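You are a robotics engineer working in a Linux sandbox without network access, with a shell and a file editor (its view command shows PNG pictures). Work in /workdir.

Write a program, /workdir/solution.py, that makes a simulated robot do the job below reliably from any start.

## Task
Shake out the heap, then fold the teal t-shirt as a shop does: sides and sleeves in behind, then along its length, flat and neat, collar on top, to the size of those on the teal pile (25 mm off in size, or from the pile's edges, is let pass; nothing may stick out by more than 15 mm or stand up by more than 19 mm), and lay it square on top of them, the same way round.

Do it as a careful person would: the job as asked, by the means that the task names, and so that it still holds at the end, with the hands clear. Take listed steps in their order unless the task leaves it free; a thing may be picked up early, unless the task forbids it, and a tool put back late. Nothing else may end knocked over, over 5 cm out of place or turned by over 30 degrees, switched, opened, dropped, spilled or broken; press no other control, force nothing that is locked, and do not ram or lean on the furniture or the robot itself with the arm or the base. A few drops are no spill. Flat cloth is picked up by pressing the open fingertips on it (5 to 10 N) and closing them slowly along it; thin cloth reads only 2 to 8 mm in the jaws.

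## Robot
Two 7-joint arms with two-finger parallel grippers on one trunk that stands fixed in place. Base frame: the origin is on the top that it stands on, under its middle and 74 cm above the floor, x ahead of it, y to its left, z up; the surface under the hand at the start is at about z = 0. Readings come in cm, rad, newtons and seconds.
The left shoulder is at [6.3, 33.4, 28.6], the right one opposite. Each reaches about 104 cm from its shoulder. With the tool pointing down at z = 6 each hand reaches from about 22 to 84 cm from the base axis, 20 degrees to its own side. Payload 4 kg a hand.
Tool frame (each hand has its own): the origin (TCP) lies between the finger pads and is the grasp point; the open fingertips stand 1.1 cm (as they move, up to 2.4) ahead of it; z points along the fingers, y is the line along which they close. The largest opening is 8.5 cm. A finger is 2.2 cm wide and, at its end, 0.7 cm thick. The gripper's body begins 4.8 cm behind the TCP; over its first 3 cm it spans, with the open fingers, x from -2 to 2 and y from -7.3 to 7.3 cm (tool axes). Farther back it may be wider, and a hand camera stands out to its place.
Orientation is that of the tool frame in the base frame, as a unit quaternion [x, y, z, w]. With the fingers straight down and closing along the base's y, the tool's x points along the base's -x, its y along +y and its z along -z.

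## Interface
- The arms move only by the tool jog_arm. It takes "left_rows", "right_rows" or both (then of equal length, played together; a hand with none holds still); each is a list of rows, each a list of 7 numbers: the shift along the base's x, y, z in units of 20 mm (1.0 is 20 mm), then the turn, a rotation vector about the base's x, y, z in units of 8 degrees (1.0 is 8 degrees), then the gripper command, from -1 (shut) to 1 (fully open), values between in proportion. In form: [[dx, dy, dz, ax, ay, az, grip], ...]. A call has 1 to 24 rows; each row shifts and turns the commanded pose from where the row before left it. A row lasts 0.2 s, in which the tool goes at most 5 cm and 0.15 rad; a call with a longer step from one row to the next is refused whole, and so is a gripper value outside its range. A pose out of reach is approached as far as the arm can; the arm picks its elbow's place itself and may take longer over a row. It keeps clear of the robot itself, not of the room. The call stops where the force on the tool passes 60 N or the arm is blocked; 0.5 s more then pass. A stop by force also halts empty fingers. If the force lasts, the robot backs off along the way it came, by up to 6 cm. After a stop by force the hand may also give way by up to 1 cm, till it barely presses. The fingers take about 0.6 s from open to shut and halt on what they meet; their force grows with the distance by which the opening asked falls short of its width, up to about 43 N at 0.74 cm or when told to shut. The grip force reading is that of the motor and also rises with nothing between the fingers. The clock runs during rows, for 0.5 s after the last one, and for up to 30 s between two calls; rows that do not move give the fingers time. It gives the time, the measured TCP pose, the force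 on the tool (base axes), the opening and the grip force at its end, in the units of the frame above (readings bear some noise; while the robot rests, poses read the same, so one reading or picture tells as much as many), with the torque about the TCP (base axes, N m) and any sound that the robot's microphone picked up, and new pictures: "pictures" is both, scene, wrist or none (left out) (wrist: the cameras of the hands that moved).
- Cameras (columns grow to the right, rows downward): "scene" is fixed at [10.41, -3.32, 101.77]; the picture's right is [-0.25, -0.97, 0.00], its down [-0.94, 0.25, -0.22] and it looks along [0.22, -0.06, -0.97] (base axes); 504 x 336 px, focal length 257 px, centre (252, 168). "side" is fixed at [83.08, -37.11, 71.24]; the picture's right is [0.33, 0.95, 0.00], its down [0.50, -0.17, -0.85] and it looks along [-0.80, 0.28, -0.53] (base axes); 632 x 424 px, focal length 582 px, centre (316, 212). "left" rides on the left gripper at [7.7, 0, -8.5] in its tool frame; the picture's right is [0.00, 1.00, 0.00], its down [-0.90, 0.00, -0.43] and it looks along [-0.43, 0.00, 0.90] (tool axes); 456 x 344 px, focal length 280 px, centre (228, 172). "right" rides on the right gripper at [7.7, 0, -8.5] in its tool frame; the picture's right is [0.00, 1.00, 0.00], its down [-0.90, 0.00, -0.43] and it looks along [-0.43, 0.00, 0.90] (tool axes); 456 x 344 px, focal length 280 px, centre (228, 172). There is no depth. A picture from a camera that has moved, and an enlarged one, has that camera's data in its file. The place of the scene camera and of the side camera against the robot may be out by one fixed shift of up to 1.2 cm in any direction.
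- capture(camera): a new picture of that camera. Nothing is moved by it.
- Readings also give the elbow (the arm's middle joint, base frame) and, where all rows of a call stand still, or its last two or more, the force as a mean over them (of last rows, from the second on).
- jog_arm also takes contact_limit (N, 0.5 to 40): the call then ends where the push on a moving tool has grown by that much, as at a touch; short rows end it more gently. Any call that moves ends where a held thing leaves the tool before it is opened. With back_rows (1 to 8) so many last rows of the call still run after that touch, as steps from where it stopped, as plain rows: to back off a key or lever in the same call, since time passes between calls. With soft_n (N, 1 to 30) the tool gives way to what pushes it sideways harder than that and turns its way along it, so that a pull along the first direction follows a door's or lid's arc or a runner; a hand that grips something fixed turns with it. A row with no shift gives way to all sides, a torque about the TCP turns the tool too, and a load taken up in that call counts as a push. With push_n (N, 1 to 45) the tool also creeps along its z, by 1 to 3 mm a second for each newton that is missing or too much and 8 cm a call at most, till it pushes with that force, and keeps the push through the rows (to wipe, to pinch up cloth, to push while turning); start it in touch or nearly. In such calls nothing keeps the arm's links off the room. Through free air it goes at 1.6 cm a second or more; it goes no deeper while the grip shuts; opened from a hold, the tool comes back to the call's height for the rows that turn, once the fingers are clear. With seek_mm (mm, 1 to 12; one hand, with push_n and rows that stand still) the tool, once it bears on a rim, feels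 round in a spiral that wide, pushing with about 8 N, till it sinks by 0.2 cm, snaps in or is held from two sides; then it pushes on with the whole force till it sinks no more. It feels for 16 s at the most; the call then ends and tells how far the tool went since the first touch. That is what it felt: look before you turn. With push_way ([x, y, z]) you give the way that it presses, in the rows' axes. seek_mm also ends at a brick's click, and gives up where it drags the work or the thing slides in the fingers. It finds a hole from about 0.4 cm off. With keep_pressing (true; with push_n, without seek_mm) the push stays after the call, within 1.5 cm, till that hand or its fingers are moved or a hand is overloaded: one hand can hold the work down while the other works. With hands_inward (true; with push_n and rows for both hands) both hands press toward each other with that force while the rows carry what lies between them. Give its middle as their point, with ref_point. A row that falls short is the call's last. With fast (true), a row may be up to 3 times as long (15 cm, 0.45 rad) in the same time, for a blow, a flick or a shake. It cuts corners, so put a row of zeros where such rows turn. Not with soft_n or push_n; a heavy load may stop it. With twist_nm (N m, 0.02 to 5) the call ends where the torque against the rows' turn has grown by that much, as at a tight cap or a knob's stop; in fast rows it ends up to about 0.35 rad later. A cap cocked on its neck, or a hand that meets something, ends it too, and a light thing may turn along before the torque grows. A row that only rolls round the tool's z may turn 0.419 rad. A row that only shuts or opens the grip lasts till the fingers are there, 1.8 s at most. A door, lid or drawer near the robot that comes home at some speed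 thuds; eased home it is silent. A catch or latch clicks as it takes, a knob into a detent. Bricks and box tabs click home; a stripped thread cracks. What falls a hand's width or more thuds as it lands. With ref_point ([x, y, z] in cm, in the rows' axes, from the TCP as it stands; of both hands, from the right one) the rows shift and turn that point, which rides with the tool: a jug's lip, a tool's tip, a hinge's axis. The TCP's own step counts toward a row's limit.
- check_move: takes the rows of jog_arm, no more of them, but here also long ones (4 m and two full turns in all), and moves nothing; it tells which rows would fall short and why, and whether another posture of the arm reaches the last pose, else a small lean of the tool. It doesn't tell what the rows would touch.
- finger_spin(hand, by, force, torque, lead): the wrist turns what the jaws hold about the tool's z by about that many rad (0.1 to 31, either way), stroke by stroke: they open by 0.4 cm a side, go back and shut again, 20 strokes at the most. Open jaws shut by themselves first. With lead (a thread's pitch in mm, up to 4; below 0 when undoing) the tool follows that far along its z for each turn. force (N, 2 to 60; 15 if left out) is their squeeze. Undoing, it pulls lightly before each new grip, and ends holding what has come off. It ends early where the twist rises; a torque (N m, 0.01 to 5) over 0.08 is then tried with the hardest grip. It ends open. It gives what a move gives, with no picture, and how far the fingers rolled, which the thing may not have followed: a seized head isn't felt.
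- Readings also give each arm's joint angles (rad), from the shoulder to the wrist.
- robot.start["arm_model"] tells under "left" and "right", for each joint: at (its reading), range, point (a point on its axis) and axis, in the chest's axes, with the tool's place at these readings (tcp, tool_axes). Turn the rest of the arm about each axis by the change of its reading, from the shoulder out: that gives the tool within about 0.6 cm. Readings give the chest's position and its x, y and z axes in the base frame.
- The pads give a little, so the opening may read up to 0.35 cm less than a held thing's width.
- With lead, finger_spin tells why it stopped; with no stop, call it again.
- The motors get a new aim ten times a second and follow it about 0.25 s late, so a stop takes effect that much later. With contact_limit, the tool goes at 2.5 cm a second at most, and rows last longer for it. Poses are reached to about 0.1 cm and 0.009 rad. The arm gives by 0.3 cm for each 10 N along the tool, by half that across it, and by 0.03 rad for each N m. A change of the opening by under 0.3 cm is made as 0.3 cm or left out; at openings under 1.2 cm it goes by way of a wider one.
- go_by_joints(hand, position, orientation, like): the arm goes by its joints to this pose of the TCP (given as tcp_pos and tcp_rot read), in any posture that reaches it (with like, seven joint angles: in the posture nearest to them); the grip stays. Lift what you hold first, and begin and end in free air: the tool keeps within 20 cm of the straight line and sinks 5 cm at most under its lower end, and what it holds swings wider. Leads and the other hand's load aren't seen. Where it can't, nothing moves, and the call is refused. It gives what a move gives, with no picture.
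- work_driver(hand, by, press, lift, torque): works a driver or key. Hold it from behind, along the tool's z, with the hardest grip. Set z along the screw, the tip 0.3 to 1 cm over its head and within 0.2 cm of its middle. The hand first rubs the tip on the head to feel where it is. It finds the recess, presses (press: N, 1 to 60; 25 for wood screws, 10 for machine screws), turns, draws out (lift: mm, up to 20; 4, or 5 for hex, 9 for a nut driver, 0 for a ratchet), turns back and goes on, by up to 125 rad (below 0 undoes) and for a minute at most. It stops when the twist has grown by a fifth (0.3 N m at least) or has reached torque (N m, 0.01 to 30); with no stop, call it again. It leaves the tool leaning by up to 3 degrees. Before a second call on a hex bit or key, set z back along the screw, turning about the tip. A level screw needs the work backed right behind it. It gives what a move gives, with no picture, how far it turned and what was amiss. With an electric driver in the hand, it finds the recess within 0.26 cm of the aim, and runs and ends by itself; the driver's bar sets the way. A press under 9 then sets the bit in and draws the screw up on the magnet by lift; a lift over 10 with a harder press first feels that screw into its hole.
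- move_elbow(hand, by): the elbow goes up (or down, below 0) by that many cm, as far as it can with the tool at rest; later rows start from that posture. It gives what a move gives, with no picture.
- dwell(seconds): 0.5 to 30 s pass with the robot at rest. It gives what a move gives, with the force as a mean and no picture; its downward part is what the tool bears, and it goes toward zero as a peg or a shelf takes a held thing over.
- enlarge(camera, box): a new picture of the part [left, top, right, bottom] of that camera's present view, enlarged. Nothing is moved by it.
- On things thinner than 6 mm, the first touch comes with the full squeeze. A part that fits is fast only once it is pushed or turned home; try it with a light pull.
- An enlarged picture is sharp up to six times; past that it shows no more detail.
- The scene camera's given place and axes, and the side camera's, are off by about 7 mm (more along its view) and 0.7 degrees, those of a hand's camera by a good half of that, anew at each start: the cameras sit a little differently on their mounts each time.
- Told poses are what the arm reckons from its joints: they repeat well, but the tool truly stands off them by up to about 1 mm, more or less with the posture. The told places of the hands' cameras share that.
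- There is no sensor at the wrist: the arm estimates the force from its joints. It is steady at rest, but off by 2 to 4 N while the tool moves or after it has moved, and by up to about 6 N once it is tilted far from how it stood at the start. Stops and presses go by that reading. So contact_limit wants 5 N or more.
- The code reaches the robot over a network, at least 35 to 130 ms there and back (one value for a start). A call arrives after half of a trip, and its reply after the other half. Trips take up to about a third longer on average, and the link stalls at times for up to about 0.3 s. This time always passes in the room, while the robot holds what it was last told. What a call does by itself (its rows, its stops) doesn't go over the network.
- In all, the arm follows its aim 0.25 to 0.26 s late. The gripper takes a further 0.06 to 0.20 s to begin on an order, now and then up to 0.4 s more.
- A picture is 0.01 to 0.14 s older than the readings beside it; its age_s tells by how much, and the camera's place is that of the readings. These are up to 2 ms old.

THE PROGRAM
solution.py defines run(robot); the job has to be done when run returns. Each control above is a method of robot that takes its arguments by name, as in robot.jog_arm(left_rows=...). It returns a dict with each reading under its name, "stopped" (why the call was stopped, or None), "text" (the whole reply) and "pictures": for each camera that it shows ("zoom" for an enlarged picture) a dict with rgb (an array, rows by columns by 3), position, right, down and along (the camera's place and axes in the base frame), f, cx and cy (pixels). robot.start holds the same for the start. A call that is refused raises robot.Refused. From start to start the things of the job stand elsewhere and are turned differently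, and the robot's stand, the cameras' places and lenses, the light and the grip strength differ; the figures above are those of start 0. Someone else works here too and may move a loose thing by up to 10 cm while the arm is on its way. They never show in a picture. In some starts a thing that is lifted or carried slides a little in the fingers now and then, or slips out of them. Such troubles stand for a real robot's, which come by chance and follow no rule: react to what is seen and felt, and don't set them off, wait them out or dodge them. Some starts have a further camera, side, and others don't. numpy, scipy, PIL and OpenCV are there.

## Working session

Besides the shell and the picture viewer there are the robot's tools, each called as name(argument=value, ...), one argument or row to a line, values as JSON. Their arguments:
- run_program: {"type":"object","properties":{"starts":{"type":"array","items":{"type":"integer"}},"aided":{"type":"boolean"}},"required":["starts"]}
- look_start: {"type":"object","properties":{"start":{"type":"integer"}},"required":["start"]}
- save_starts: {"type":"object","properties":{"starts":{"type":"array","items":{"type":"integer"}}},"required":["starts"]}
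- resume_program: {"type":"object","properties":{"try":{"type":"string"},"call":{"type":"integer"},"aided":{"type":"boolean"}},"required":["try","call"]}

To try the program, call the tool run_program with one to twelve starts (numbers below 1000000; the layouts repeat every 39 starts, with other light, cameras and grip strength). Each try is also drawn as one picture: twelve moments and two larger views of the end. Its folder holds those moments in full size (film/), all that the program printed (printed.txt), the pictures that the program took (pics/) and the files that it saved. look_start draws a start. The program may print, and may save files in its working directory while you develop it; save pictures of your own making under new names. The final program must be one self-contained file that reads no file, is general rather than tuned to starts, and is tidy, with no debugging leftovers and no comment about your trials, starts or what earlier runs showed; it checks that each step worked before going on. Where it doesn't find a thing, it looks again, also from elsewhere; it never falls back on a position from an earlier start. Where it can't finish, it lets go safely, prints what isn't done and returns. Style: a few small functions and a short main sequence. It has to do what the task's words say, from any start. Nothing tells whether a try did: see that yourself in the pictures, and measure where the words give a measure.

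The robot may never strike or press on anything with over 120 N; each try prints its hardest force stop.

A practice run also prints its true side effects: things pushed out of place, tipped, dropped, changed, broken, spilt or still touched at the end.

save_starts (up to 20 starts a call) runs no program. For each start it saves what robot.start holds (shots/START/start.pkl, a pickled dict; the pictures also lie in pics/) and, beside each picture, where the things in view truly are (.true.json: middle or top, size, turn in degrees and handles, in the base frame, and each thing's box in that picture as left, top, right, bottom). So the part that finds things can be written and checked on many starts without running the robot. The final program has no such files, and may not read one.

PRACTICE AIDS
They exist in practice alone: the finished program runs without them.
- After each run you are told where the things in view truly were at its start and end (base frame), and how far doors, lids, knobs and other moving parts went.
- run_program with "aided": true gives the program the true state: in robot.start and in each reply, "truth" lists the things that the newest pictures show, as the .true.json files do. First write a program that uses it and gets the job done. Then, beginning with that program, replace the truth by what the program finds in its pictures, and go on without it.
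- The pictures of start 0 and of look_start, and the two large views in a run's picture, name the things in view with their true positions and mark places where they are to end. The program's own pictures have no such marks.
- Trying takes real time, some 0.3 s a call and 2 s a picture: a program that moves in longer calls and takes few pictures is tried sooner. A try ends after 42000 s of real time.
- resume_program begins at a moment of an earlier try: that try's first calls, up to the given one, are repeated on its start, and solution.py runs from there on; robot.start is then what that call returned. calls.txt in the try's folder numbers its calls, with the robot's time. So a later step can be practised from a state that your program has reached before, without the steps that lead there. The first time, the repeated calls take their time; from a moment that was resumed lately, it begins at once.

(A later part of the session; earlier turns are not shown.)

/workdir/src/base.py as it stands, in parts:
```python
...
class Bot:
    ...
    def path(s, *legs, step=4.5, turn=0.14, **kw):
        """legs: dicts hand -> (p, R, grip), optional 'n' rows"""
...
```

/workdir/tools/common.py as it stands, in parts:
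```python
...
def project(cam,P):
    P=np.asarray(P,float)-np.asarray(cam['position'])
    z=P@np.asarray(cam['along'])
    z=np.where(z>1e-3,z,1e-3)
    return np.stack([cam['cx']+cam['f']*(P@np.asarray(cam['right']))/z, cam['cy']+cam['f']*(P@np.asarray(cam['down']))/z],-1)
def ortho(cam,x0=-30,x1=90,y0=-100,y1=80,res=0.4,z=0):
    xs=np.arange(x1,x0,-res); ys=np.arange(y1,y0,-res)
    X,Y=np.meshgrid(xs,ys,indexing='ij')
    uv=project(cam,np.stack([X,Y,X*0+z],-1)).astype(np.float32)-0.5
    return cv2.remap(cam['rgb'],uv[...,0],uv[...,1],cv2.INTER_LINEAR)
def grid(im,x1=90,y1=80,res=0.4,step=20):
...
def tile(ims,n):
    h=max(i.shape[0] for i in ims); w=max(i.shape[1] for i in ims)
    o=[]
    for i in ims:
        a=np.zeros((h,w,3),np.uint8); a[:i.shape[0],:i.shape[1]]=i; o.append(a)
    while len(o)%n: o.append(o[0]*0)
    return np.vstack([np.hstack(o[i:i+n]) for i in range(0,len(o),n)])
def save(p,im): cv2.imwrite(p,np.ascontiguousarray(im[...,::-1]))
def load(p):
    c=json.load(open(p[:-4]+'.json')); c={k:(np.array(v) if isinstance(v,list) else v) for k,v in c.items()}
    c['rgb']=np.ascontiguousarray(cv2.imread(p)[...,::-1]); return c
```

```bash
cd /workdir; cat src/dev.py src/plan.py src/ident.py; cat tools/common.py tools/pk.py
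```

```text
# ================================================================ development only
import sys, time, pickle
V = SimpleNamespace()
def L(*a):
    with open("log.txt", "a") as f: print(*a, file=f)
def fmt(x):
    if isinstance(x, SimpleNamespace): return "{" + " ".join(f"{k}={fmt(v)}" for k, v in vars(x).items()) + "}"
    try: return str(np.round(np.asarray(x, float), 2 if np.ndim(x) == 0 else 1).tolist())
    except Exception: return str(x)
def note(tag, **k):
    L("##", tag, " ".join(f"{a}={fmt(b)}" for a, b in k.items()))
    if tag == "pile":
        L("## true", [(t["centre"], t["yaw"]) for t in SPY.piles or []])
        k["pile"].top = float(np.clip(k["pile"].top, 3.5, 4.3))
class Spy:
    def __init__(s, robot):
        s.r = robot; s.start = robot.start; s.Refused = robot.Refused; s.n = 0; s.t0 = time.time(); s.truth = None; s.piles = None; s.tag = None; s.last = robot.start
    def __getattr__(s, name):
        def call(**k):
            fr, st = sys._getframe(1), []
            while fr and fr.f_code.co_name not in ("run", "do_job"):
                st.append(fr.f_code.co_name); fr = fr.f_back
            st = [x for x in st[::-1] if x not in ("jog", "picture")]
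            r = getattr(s.r, name)(**k); s.n += 1
            T = r.get("truth") or []
            for t in T:
                if t["name"] == "teal t-shirt": s.truth = t
            P = [t for t in T if t["name"].startswith("folded")]
            if P: s.piles = P
            if name in ("capture", "enlarge"):
                tag = (s.tag or "-".join(st[:2])) + "_" + k["camera"]
                pic = r["pictures"]["zoom" if name == "enlarge" else k["camera"]]
                if not getattr(s.r, "dry", 0):
                    pickle.dump(dict(pic=pic, truth=s.truth, piles=s.piles, state={a: b for a, b in s.last.items() if a not in ("pictures", "text")}), open(f"p{s.n:03d}_{tag}.pkl", "wb"))
                t = s.truth
                L(f"{s.n} PIC {tag}", *([t["own_corners"], "neck", t["neck"], "open", t["lies_open"], "top", t["top_z"], "box", t["corners"]] if t else []))
            else:
                s.last = r
                L(f"{s.n} {'/'.join(st)} t={r['t']} real={time.time()-s.t0:.0f}", *[f"| {r[h+'_tcp_pos']} F{r[h+'_force']} w{r[h+'_width']}/{r[h+'_grasp_force']}" for h in HANDS], "STOP " + r["stopped"] if r.get("stopped") else "")
            return r
        return call
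def peek(tag, cams=("scene", "side")):
    SPY.tag = tag
    for c in cams:
        try: SPY.capture(camera=c)
        except SPY.Refused: pass
    SPY.tag = None
def inspect(arms, pile, tag):
    m = pile.middle
    arms.move({"right": ([42, -25, 35], 10, 1), "left": ([42, m[1] + 4, 35], 0, 1)})
    for i, dx in enumerate((-4, 8)):
        SPY.tag = f"{tag}{i}"; arms.look("left", [m[0] + dx, m[1], 50], [m[0] - 6 + dx / 3, m[1], 0])
    peek(tag, ("side",))
    arms.move({"right": ([m[0] + 2, m[1] - 44, 26], tool([0, 0.5, -1], [0, -1, 0]))})
    SPY.tag = tag + "low"; arms.look("right", [m[0] + 2, m[1] - 46, 11], [m[0], m[1], 2], [0, 0, -1]); SPY.tag = None
    arms.move({"right": ([42, -25, 35], -20, 1)})
def after(arms, pile, places):
    inspect(arms, pile, "end")
    half = np.linalg.norm(places["left"] - places["right"]) / 2; at = (places["left"] + places["right"]) / 2
    e = way(pile.heading); at = at + (2 if V.kind == "V" else -2) * e
    if V.post == "pat":
        arms.move({h: (p, r, grip_for(3)) for h, (p, r) in abreast(at, 18, pile.heading, half).items()})
        for d in (0, 5 if V.kind == "V" else -5):
            arms.move(abreast(at + d * e, pile.top + 9, pile.heading, half), abreast(at + d * e, pile.top + 4.5, pile.heading, half), step=3)
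            arms.jog({h: [[0] * 6 + [grip_for(3)]] * 4 for h in HANDS}, may_stop=True, push_n=8, push_way=[0, 0, -1])
            arms.move({h: (arms.pos(h) + 7 * UP,) for h in HANDS})
    elif V.post == "stroke":
        arms.move({h: (p, r, grip_for(7)) for h, (p, r) in abreast(at, 22, pile.heading, 8, 90).items()})
        arms.move(abreast(at, pile.top + 3.3, pile.heading, 8, 90), step=3)
        arms.move(abreast(at, pile.top + 3.0, pile.heading, 14, 90), abreast(at, pile.top + 12, pile.heading, 15, 90), step=1.5)
    else: return
    arms.move({h: (arms.pos(h) + 10 * UP,) for h in HANDS})
    inspect(arms, pile, "post")
def run(robot):
    global SPY
    SPY = Spy(robot); sid = ident(robot)
    vars(V).update(DEFAULT); vars(V).update(PLAN.get(sid, {})); L("start", sid, vars(V))
    try: do_job(SPY)
    except Trouble as e:
        L("TROUBLE", e); print("trouble", e); peek("trouble")
DEFAULT = dict(xmax=20, width=27.5, ridge=5.0, lean=25, kind="V", half=9.5, u0=7, cam=0, pitch=0, opening=5.0, spread=0, post="pat")
PLAN = {
 0: dict(),
 8: dict(pitch=35, spread=5, post="stroke", lean=0),
 1: dict(half=8.2, u0=8.5, pitch=35, spread=5, ridge=4.0),
 13: dict(half=0, u0=6, pitch=35),
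 19: dict(half=10, u0=6.5, opening=3.5, spread=5, ridge=4.0),
 7: dict(half=10, u0=5.5, cam=90, opening=6.5, lean=0),
 23: dict(half=0, u0=6.5, opening=6.5, post="stroke"),
 30: dict(half=9, u0=7.5, pitch=35, opening=4, post="stroke", ridge=4.0),
 25: dict(kind="E", xmax=25, half=8.3, cam=0),
 6: dict(kind="E", xmax=25, half=9.4, cam=90, ridge=4.0, post="stroke"),
 21: dict(kind="E", xmax=25, half=9.5, cam=0, opening=6, spread=5),
 36: dict(kind="E", xmax=25, half=10, cam=90, opening=4, lean=0),
}
TAB = {0: [45.85, 3.22, 42.8, -45.82], 1: [43.41, 15.15, 43.07, -16.12], 2: [36.86, 39.98, 37.59, 1.73], 3: [43.07, 33.29, 36.89, -7.21], 4: [43.82, 13.88, 49.22, -23.18], 5: [49.42, 37.08, 45.38, -7.46], 6: [42.96, 43.7, 45.31, -8.19], 7: [41.95, 18.85, 43.34, -15.34], 8: [45.74, 4.85, 39.75, -23.18], 9: [54.08, 5.15, 47.2, -26.95], 10: [54.32, 1.07, 42.46, -49.26], 11: [45.81, -3.98, 42.53, -46.04], 12: [43.65, 14.51, 43.44, -15.19], 13: [54.33, -2.36, 51.03, -52.29], 14: [45.88, -2.32, 44.43, -46.37], 15: [39.38, 23.8, 37.31, -4.86], 16: [40.93, 20.89, 48.79, -24.1], 17: [42.51, 17.5, 48.9, -23.66], 18: [53.99, 5.89, 41.99, -40.49], 19: [44.72, 43.97, 37.62, -0.09], 20: [36.62, 8.64, 39.6, -23.52], 21: [45.56, -6.23, 48.21, -48.0], 22: [45.79, -4.6, 42.93, -54.49], 23: [54.35, 0.28, 45.16, -43.51], 24: [44.61, 11.06, 36.22, -28.39], 25: [45.74, 4.62, 47.58, -39.05], 26: [40.21, 36.51, 37.62, -1.16], 27: [45.91, -2.25, 38.53, -49.43], 28: [53.94, 6.87, 36.43, -28.15], 29: [45.34, 7.81, 45.01, -30.49], 30: [44.05, 13.21, 41.05, -20.75], 31: [54.22, 4.1, 36.91, -27.52], 32: [42.21, 18.1, 41.51, -19.69], 33: [42.32, 17.95, 48.9, -23.71], 34: [45.65, 5.14, 48.44, -45.26], 35: [44.32, 12.06, 52.16, -40.94], 36: [45.34, 7.88, 33.53, -31.49], 37: [43.29, 15.58, 43.01, -16.27], 38: [45.95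, 0.2, 40.59, -43.33]}
def ident(robot):
    s = robot.start; v = np.array(s["left_tcp_pos"][:2] + s["right_tcp_pos"][:2])
    return min(TAB, key=lambda i: np.linalg.norm(v - TAB[i]))
import pickle, numpy as np, cv2, json
def project(cam,P):
    P=np.asarray(P,float)-np.asarray(cam['position'])
    z=P@np.asarray(cam['along'])
    z=np.where(z>1e-3,z,1e-3)
    return np.stack([cam['cx']+cam['f']*(P@np.asarray(cam['right']))/z, cam['cy']+cam['f']*(P@np.asarray(cam['down']))/z],-1)
def ortho(cam,x0=-30,x1=90,y0=-100,y1=80,res=0.4,z=0):
    xs=np.arange(x1,x0,-res); ys=np.arange(y1,y0,-res)
    X,Y=np.meshgrid(xs,ys,indexing='ij')
    uv=project(cam,np.stack([X,Y,X*0+z],-1)).astype(np.float32)-0.5
    return cv2.remap(cam['rgb'],uv[...,0],uv[...,1],cv2.INTER_LINEAR)
def grid(im,x1=90,y1=80,res=0.4,step=20):
    im=im.copy()
    for x in range(-200,200,step):
        r=int((x1-x)/res)
        if 0<=r<im.shape[0]:
            im[r,::4]=(255,0,0); cv2.putText(im,str(x),(0,r),0,0.35,(255,255,0),1)
    for y in range(-200,200,step):
        c=int((y1-y)/res)
        if 0<=c<im.shape[1]:
            im[::4,c]=(255,0,0); cv2.putText(im,str(y),(c,10),0,0.35,(255,255,0),1)
    return im
def tile(ims,n):
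    h=max(i.shape[0] for i in ims); w=max(i.shape[1] for i in ims)
    o=[]
    for i in ims:
        a=np.zeros((h,w,3),np.uint8); a[:i.shape[0],:i.shape[1]]=i; o.append(a)
    while len(o)%n: o.append(o[0]*0)
    return np.vstack([np.hstack(o[i:i+n]) for i in range(0,len(o),n)])
def save(p,im): cv2.imwrite(p,np.ascontiguousarray(im[...,::-1]))
def load(p):
    c=json.load(open(p[:-4]+'.json')); c={k:(np.array(v) if isinstance(v,list) else v) for k,v in c.items()}
    c['rgb']=np.ascontiguousarray(cv2.imread(p)[...,::-1]); return c
import sys,glob,os; sys.path.insert(0,'tools')
from common import *
# usage: pk.py out ncol scale mode pattern...   mode: raw | ortho
out,n,sc,mode=sys.argv[1],int(sys.argv[2]),float(sys.argv[3]),sys.argv[4]
ims=[]
key=lambda f:(f.split('/')[1].split('_')[0],int(f.split('/')[1].split('start')[-1].split('_')[0]) if 'start' in f.split('/')[1] else 0,f)
for pat in sys.argv[5:]:
    for f in sorted(glob.glob(pat),key=key):
        d=pickle.load(open(f,'rb')); c=d['pic']; t=d['truth']
        pts=(t['own_corners']+[t['neck']]) if t else []
        if mode=='ortho':
            res=0.25/sc; im=ortho(c,0,85,-75,35,res); uv=[((35-p[1])/res,(85-p[0])/res) for p in pts]
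            im=grid(im,85,35,res)
        else:
            k=sc*456/c['rgb'].shape[1]
            im=np.ascontiguousarray(cv2.resize(c['rgb'],None,fx=k,fy=k,interpolation=cv2.INTER_AREA)); uv=[project(c,p)*k for p in pts]
        for i,p in enumerate(uv):
            if np.abs(p).max()<3000: cv2.circle(im,(int(p[0]),int(p[1])),2,[(255,0,0),(255,128,0),(255,0,255),(80,80,255),(255,255,255)][i],-1)
        cv2.putText(im,f.split('/')[1].split('start')[-1]+' '+os.path.basename(f)[1:-4],(3,24),0,0.45,(255,255,0),1)
        ims.append(im)
save(out,tile(ims,n))
```

```bash
cd /workdir; cat runs/008_start0/printed.txt | head -30; grep -n "PIC\|##" runs/008_start0/log.txt | cut -c1-260; cat runs/008_start0/pics/115_left.json; ls runs/007_start0 | head -30
```

```text
5:4 PIC find_pile-look_left [[27.6, -12.3, 0.4], [16.8, -13.4, 0.2], [28.1, -0.2, 1.2], [24.0, -18.6, 0.1]] neck [7.7, -6.9, 0.4] open 0.12 top 14.5 box [[26.0, -20.1, 0.3], [26.8, 2.0, 0.7], [11.3, -0.4, 0.2], [10.8, -18.2, 6.2]]
7:6 PIC find_pile-look_left [[27.6, -12.3, 0.4], [16.8, -13.4, 0.2], [28.1, -0.2, 1.2], [24.0, -18.6, 0.1]] neck [7.7, -6.9, 0.4] open 0.12 top 14.5 box [[26.0, -20.1, 0.3], [26.8, 2.0, 0.7], [11.3, -0.4, 0.2], [10.8, -18.2, 6.2]]
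8:## pile pile={middle=[36.6, 24.6, 0.0] heading=-0.0 length=34.8 width=28.2 top=4.29 far=57.0 collar_y=1.6}
9:## true [([36.9, 24.4, 2.9], 90.0)]
12:9 PIC lift_heap-overview_right [[27.6, -12.3, 0.4], [16.8, -13.4, 0.2], [28.1, -0.2, 1.2], [24.0, -18.6, 0.1]] neck [7.7, -6.9, 0.4] open 0.12 top 14.5 box [[26.0, -20.1, 0.3], [26.8, 2.0, 0.7], [11.3, -0.4, 0.2], [10.8, -18.2, 6.2]]
16:13 PIC lift_heap-find_tip_left [[27.6, -12.3, 0.4], [16.8, -13.4, 0.2], [28.1, -0.2, 1.2], [24.0, -18.6, 0.1]] neck [7.7, -6.9, 0.4] open 0.12 top 14.5 box [[26.0, -20.1, 0.3], [26.8, 2.0, 0.7], [11.3, -0.4, 0.2], [10.8, -18.2, 6.2]]
25:22 PIC catch_lowest_right [[55.2, -13.5, 29.7], [49.9, -7.3, 51.6], [50.4, -6.9, 96.3], [48.6, -2.9, 40.3]] neck [58.9, -2.9, 75.4] open 0.07 top 102.3 box [[51.0, -16.7, 35.4], [60.9, -1.5, 67.8], [58.1, -0.2, 82.9], [41.0, -8.9, 44.5]]
27:24 PIC catch_lowest_right [[55.1, -13.4, 29.8], [49.9, -7.4, 51.7], [50.4, -6.9, 96.4], [48.6, -3.0, 40.4]] neck [58.9, -3.0, 75.5] open 0.07 top 102.4 box [[51.0, -16.7, 35.5], [60.9, -1.6, 67.9], [58.1, -0.3, 83.0], [41.0, -8.9, 44.5]]
28:## tip first=[54.8, -4.5, 33.8] tip=[55.0, -13.1, 30.7]
31:## caught length=68.7
38:33 PIC lay_diagonal-look_left [[51.7, -53.6, 12.7], [31.6, -27.7, 0.6], [50.7, 14.2, 5.6], [25.6, -32.6, 0.1]] neck [36.9, 1.8, 0.2] open 0.39 top 15.1 box [[52.0, -53.7, 11.6], [57.2, 10.9, 3.3], [41.0, 8.9, 0.2], [24.2, -35.1, 0.6]]
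39:## diagonal neck=[36.0, 1.6, 0.0] heading=-43.3 score=0.76
55:49 PIC spread-overview_right [[11.6, -66.8, 1.3], [52.2, -67.7, 0.2], [61.4, -17.4, -9.5], [22.8, -15.2, 0.5]] neck [36.0, -3.3, 0.2] open 0.84 top 2.5 box [[53.5, -67.9, 0.4], [57.9, -10.5, 1.1], [13.9, -6.8, 0.6], [10.8, -67.5, 0.9]]
57:## flat neck=[34.9, -4.0, 0.0] heading=-92.3 score=0.85 far=[53.3, -59.7, 0.0] shoulder=[48.5, -8.4, 0.0] hem=[43.6, -64.9, 0.0] yellow=60.03
67:60 PIC dragged_scene [[35.2, -66.1, 0.4], [19.4, -67.2, 16.1], [22.2, -13.2, 4.8], [46.9, -16.1, 0.6]] neck [18.7, -1.2, 11.8] open 0.4 top 25.3 box [[16.7, -69.0, 22.9], [36.1, -66.2, 1.3], [46.9, -16.1, 0.6], [15.6, 1.1, 19.0]]
68:61 PIC dragged_side [[35.2, -66.1, 0.4], [19.3, -67.3, 16.0], [22.1, -13.2, 4.7], [46.8, -16.0, 0.6]] neck [18.5, -1.3, 11.8] open 0.4 top 25.3 box [[16.7, -69.0, 22.9], [36.1, -66.2, 1.3], [46.8, -16.0, 0.6], [15.5, 1.1, 19.0]]
70:63 PIC folded_scene [[35.8, -66.3, 0.2], [43.8, -67.4, 0.2], [35.7, -13.0, 0.5], [46.9, -16.0, 0.1]] neck [38.9, -0.8, 0.2] open 0.52 top 3.1 box [[27.0, -68.5, 1.4], [51.5, -69.2, 1.2], [50.6, -1.5, 3.0], [25.8, -2.8, 0.8]]
71:64 PIC folded_side [[35.8, -66.3, 0.2], [43.8, -67.4, 0.2], [35.7, -13.0, 0.5], [46.9, -16.0, 0.1]] neck [38.8, -0.8, 0.2] open 0.52 top 3.1 box [[27.0, -68.5, 1.4], [51.5, -69.2, 1.2], [50.6, -1.5, 3.0], [25.8, -2.8, 0.8]]
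77:70 PIC fold_sides-overview_right [[35.9, -66.4, 0.2], [46.4, -68.2, 0.2], [35.8, -13.3, 0.5], [46.9, -16.3, 0.1]] neck [39.4, -1.5, 0.2] open 0.54 top 2.8 box [[27.2, -68.6, 0.2], [54.5, -68.5, 1.4], [51.3, -2.1, 2.2], [26.0, -3.0, 0.8]]
79:## strip neck=[38.5, -2.3, 0.0] score=0.92 off=0.48 box={middle=[38.6, -34.7, 0.0] heading=90.97 length=68.51 width=28.51} widths=[26.8, 27.4, 27.4, 27.3, 27.7, 27.7, 27.1] mids=[0.6, 0.5, 0.4, -0.1, -0.1, -0.5, -0.1]
85:77 PIC up_scene [[46.0, -24.0, 8.2], [55.0, -4.3, 9.4], [46.9, -8.5, 52.9], [43.3, -16.9, 48.8]] neck [43.0, -10.6, 62.3] open 0.1 top 69.3 box [[48.4, -25.0, 19.1], [58.7, -12.2, 11.7], [49.5, 1.7, 55.7], [37.6, -16.2, 63.4]]
86:78 PIC up_side [[45.9, -24.0, 8.2], [54.9, -4.3, 9.4], [46.9, -8.5, 52.9], [43.3, -16.9, 48.8]] neck [43.0, -10.6, 62.3] open 0.1 top 69.3 box [[48.3, -24.9, 19.1], [58.5, -12.3, 11.7], [49.6, 1.7, 55.7], [37.6, -16.2, 63.4]]
88:80 PIC over_scene [[30.8, 18.2, 6.7], [34.3, 39.4, 8.7], [30.7, 29.6, 51.9], [26.7, 20.1, 47.9]] neck [25.5, 25.7, 62.9] open 0.09 top 69.0 box [[32.3, 14.1, 51.3], [40.0, 32.9, 10.3], [30.3, 40.8, 15.8], [21.7, 19.0, 65.1]]
89:81 PIC over_side [[30.9, 17.3, 6.7], [34.5, 38.8, 8.8], [31.0, 29.5, 52.0], [26.7, 19.9, 47.9]] neck [25.4, 25.7, 63.0] open 0.09 top 69.0 box [[32.4, 14.0, 51.3], [40.4, 32.7, 10.4], [29.3, 39.7, 55.5], [21.7, 19.0, 65.2]]
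91:83 PIC hem_scene [[33.6, 13.8, 4.4], [36.7, 35.3, 4.1], [58.2, 28.5, 19.6], [55.7, 19.5, 15.7]] neck [53.6, 24.9, 33.8] open 0.28 top 36.8 box [[60.9, 12.6, 19.1], [61.9, 39.2, 17.1], [35.9, 40.2, 4.2], [33.6, 13.8, 4.4]]
92:84 PIC hem_side [[33.6, 13.8, 4.4], [36.7, 35.3, 4.1], [58.0, 28.5, 19.6], [55.1, 19.4, 15.8]] neck [53.6, 24.9, 33.8] open 0.28 top 36.7 box [[60.8, 12.6, 19.1], [61.9, 39.2, 17.0], [35.9, 40.2, 4.2], [33.6, 13.8, 4.4]]
94:86 PIC put_scene [[33.5, 13.9, 4.2], [36.6, 35.3, 4.1], [32.4, 34.0, 5.0], [36.7, 17.8, 7.3]] neck [19.6, 24.5, 6.1] open 0.31 top 9.0 box [[54.9, 10.8, 5.8], [54.9, 41.4, 4.5], [20.4, 36.2, 5.4], [20.8, 13.9, 5.7]]
95:87 PIC put_side [[33.5, 13.9, 4.2], [36.6, 35.3, 4.1], [32.4, 34.0, 5.0], [36.7, 17.8, 7.3]] neck [19.6, 24.5, 6.1] open 0.31 top 9.0 box [[54.9, 10.8, 5.7], [54.9, 41.4, 4.5], [20.4, 36.2, 5.4], [20.8, 13.9, 5.7]]
101:93 PIC end0_left [[33.4, 13.9, 4.2], [36.6, 35.3, 4.1], [32.4, 34.0, 5.1], [37.0, 17.8, 7.4]] neck [18.8, 24.6, 4.1] open 0.32 top 9.3 box [[55.0, 10.8, 5.6], [55.0, 41.4, 4.4], [19.3, 36.5, 5.1], [17.1, 17.2, 4.6]]
103:95 PIC end1_left [[33.4, 13.9, 4.2], [36.6, 35.3, 4.1], [32.4, 34.0, 5.1], [37.0, 17.8, 7.4]] neck [18.8, 24.6, 4.1] open 0.32 top 9.3 box [[55.0, 10.8, 5.6], [55.0, 41.4, 4.4], [19.3, 36.5, 5.1], [17.1, 17.2, 4.6]]
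104:96 PIC end_side [[33.4, 13.9, 4.2], [36.6, 35.3, 4.1], [32.4, 34.0, 5.1], [37.0, 17.8, 7.4]] neck [18.8, 24.6, 4.1] open 0.32 top 9.3 box [[55.0, 10.8, 5.6], [55.0, 41.4, 4.4], [19.3, 36.5, 5.1], [17.1, 17.2, 4.6]]
107:99 PIC endlow_right [[33.4, 13.9, 4.2], [36.6, 35.3, 4.1], [32.4, 34.0, 5.1], [37.0, 17.8, 7.4]] neck [18.8, 24.6, 4.1] open 0.32 top 9.3 box [[55.0, 10.8, 5.6], [55.0, 41.4, 4.4], [19.3, 36.5, 5.1], [17.1, 17.2, 4.6]]
119:111 PIC post0_left [[33.5, 13.8, 4.2], [36.6, 35.3, 4.1], [32.6, 33.9, 4.9], [36.8, 17.7, 7.2]] neck [18.8, 24.6, 4.1] open 0.32 top 9.0 box [[54.9, 10.8, 5.7], [55.0, 41.4, 4.4], [19.1, 36.6, 4.6], [16.9, 17.1, 4.1]]
121:113 PIC post1_left [[33.5, 13.8, 4.2], [36.6, 35.3, 4.1], [32.6, 33.9, 4.9], [36.8, 17.7, 7.2]] neck [18.8, 24.6, 4.1] open 0.32 top 9.0 box [[54.9, 10.8, 5.7], [55.0, 41.4, 4.4], [19.1, 36.6, 4.6], [16.9, 17.1, 4.1]]
122:114 PIC post_side [[33.5, 13.8, 4.2], [36.6, 35.3, 4.1], [32.6, 33.9, 4.9], [36.8, 17.7, 7.2]] neck [18.8, 24.6, 4.1] open 0.32 top 9.0 box [[54.9, 10.8, 5.7], [55.0, 41.4, 4.4], [19.1, 36.6, 4.6], [16.9, 17.1, 4.1]]
125:117 PIC postlow_right [[33.5, 13.8, 4.2], [36.6, 35.3, 4.1], [32.6, 33.9, 4.9], [36.8, 17.7, 7.2]] neck [18.8, 24.6, 4.1] open 0.32 top 9.0 box [[54.9, 10.8, 5.7], [55.0, 41.4, 4.4], [19.1, 36.6, 4.6], [16.9, 17.1, 4.1]]
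{"position": [32.49, 24.57, 49.95], "right": [-0.0046, -1.0, -0.0042], "down": [-0.9979, 0.0043, 0.0645], "along": [-0.0645, 0.0045, -0.9979], "f": 279.6, "cx": 228.0, "cy": 172.0, "age_s": 0.045}calls.txt
film
film.png
log.txt
p004_heap_left.pkl
p005_heap_scene.pkl
p012_hang_right.pkl
p014_hang2_right.pkl
p016_pre_right.pkl
p018_got_right.pkl
p021_diag_scene.pkl
p022_diag_side.pkl
p025_see_left.pkl
p026_see_scene.pkl
p027_see_side.pkl
p034_s1_scene.pkl
p035_s1_side.pkl
p038_lay1_scene.pkl
p039_lay1_side.pkl
p043_flat1_right.pkl
p044_flat1_scene.pkl
p045_flat1_side.pkl
p051_s2_scene.pkl
p052_s2_side.pkl
p054_lay2_scene.pkl
p055_lay2_side.pkl
p057_fold2_scene.pkl
p058_fold2_side.pkl
p062_strip_right.pkl
p063_strip_scene.pkl
```

```bash
cd /workdir; cat > tools/rp.py <<'EOF'
import sys,glob,os,re,json; sys.path.insert(0,os.path.dirname(__file__))
from common import *
def pics(run,sid):
    d=f'/workdir/runs/{int(run):03d}_start{sid}'
    files=sorted(f for f in glob.glob(d+'/pics/*.png') if not os.path.basename(f).startswith('000'))
    files.sort(key=lambda f:int(os.path.basename(f).split('_')[0]))
    lines=[l for l in open(d+'/log.txt') if ' PIC ' in l]
    out=[]
    for f,l in zip(files,lines):
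        m=re.match(r'(\d+) PIC (\S+) ?(.*)',l.strip()); t=None
        if m.group(3):
            mm=re.match(r'(\[\[.*?\]\]) neck (\[.*?\]) open (\S+) top (\S+) box (\[\[.*\]\])',m.group(3))
            if mm: t=dict(own_corners=json.loads(mm.group(1)),neck=json.loads(mm.group(2)),open=float(mm.group(3)),top=float(mm.group(4)),box=json.loads(mm.group(5)))
        out.append((m.group(2),f,t))
    return out
def sids(run): return sorted(int(f.split('start')[-1]) for f in glob.glob(f'/workdir/runs/{int(run):03d}_start*'))
if __name__=='__main__':
    # rp.py out ncol scale mode run sids(,|all) tagregex
    out,n,sc,mode,run,ss,pat=sys.argv[1],int(sys.argv[2]),float(sys.argv[3]),sys.argv[4],sys.argv[5],sys.argv[6],sys.argv[7]
    ims=[]
    for sid in (sids(run) if ss=='all' else ss.split(',')):
        for tag,f,t in pics(run,sid):
            if not re.search(pat,tag): continue
            c=load(f); pts=(t['own_corners']+[t['neck']]) if t else []
            if mode=='ortho':
                res=0.25/sc; im=ortho(c,0,85,-75,35,res); uv=[((35-p[1])/res,(85-p[0])/res) for p in pts]; im=grid(im,85,35,res)
            else:
                k=sc*456/c['rgb'].shape[1]
                im=np.ascontiguousarray(cv2.resize(c['rgb'],None,fx=k,fy=k,interpolation=cv2.INTER_AREA if k<1 else cv2.INTER_CUBIC)); uv=[project(c,p)*k for p in pts]
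            for i,p in enumerate(uv):
                if np.abs(p).max()<3000: cv2.circle(im,(int(p[0]),int(p[1])),2,[(255,0,0),(255,128,0),(255,0,255),(80,80,255),(255,255,255)][i],-1)
            cv2.putText(im,f"{sid} {tag} top={t['top'] if t else ''}",(3,14),0,0.45,(255,255,0),1)
            ims.append(im)
    save(out,tile(ims,n))
EOF
python tools/rp.py /tmp/a.png 4 1 raw 8 0,13,7,23,30,6 '^end(0|low)'
```

```text
(no output)
```

View /tmp/a.png

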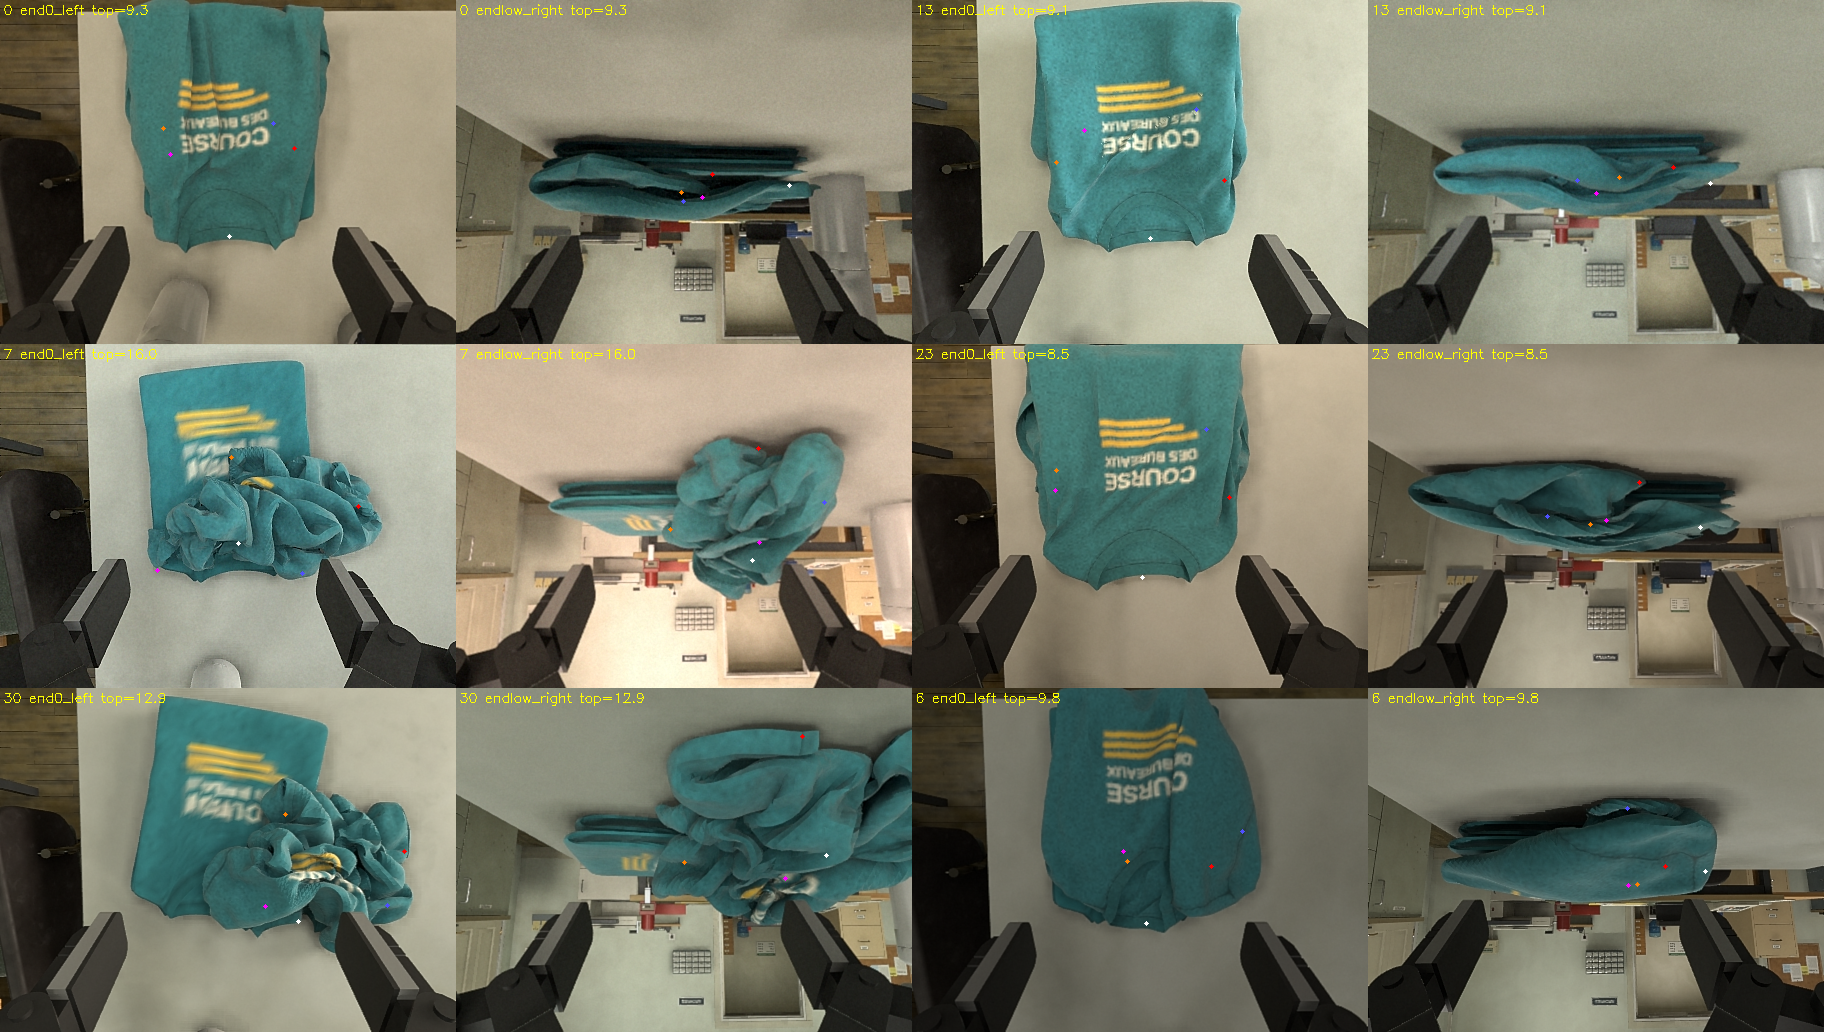

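```bash
cd /workdir; python tools/rp.py /tmp/a.png 4 1 raw 8 0,13,23,7,30 '^(up|over|hem|put)_side|^(up|over|hem|put)_scene' ; for s in 0 13 23 7 30 6; do echo $s; grep -c side runs/008_start$s/log.txt; done; python tools/rp.py /tmp/b.png 3 1.3 raw 8 0,13,23 '^end(1|low|_side)'; python tools/rp.py /tmp/c.png 4 1 ortho 8 all 'fold_sides-overview'
```

```text
0
25
13
26
23
26
7
26
30
26
6
25
```

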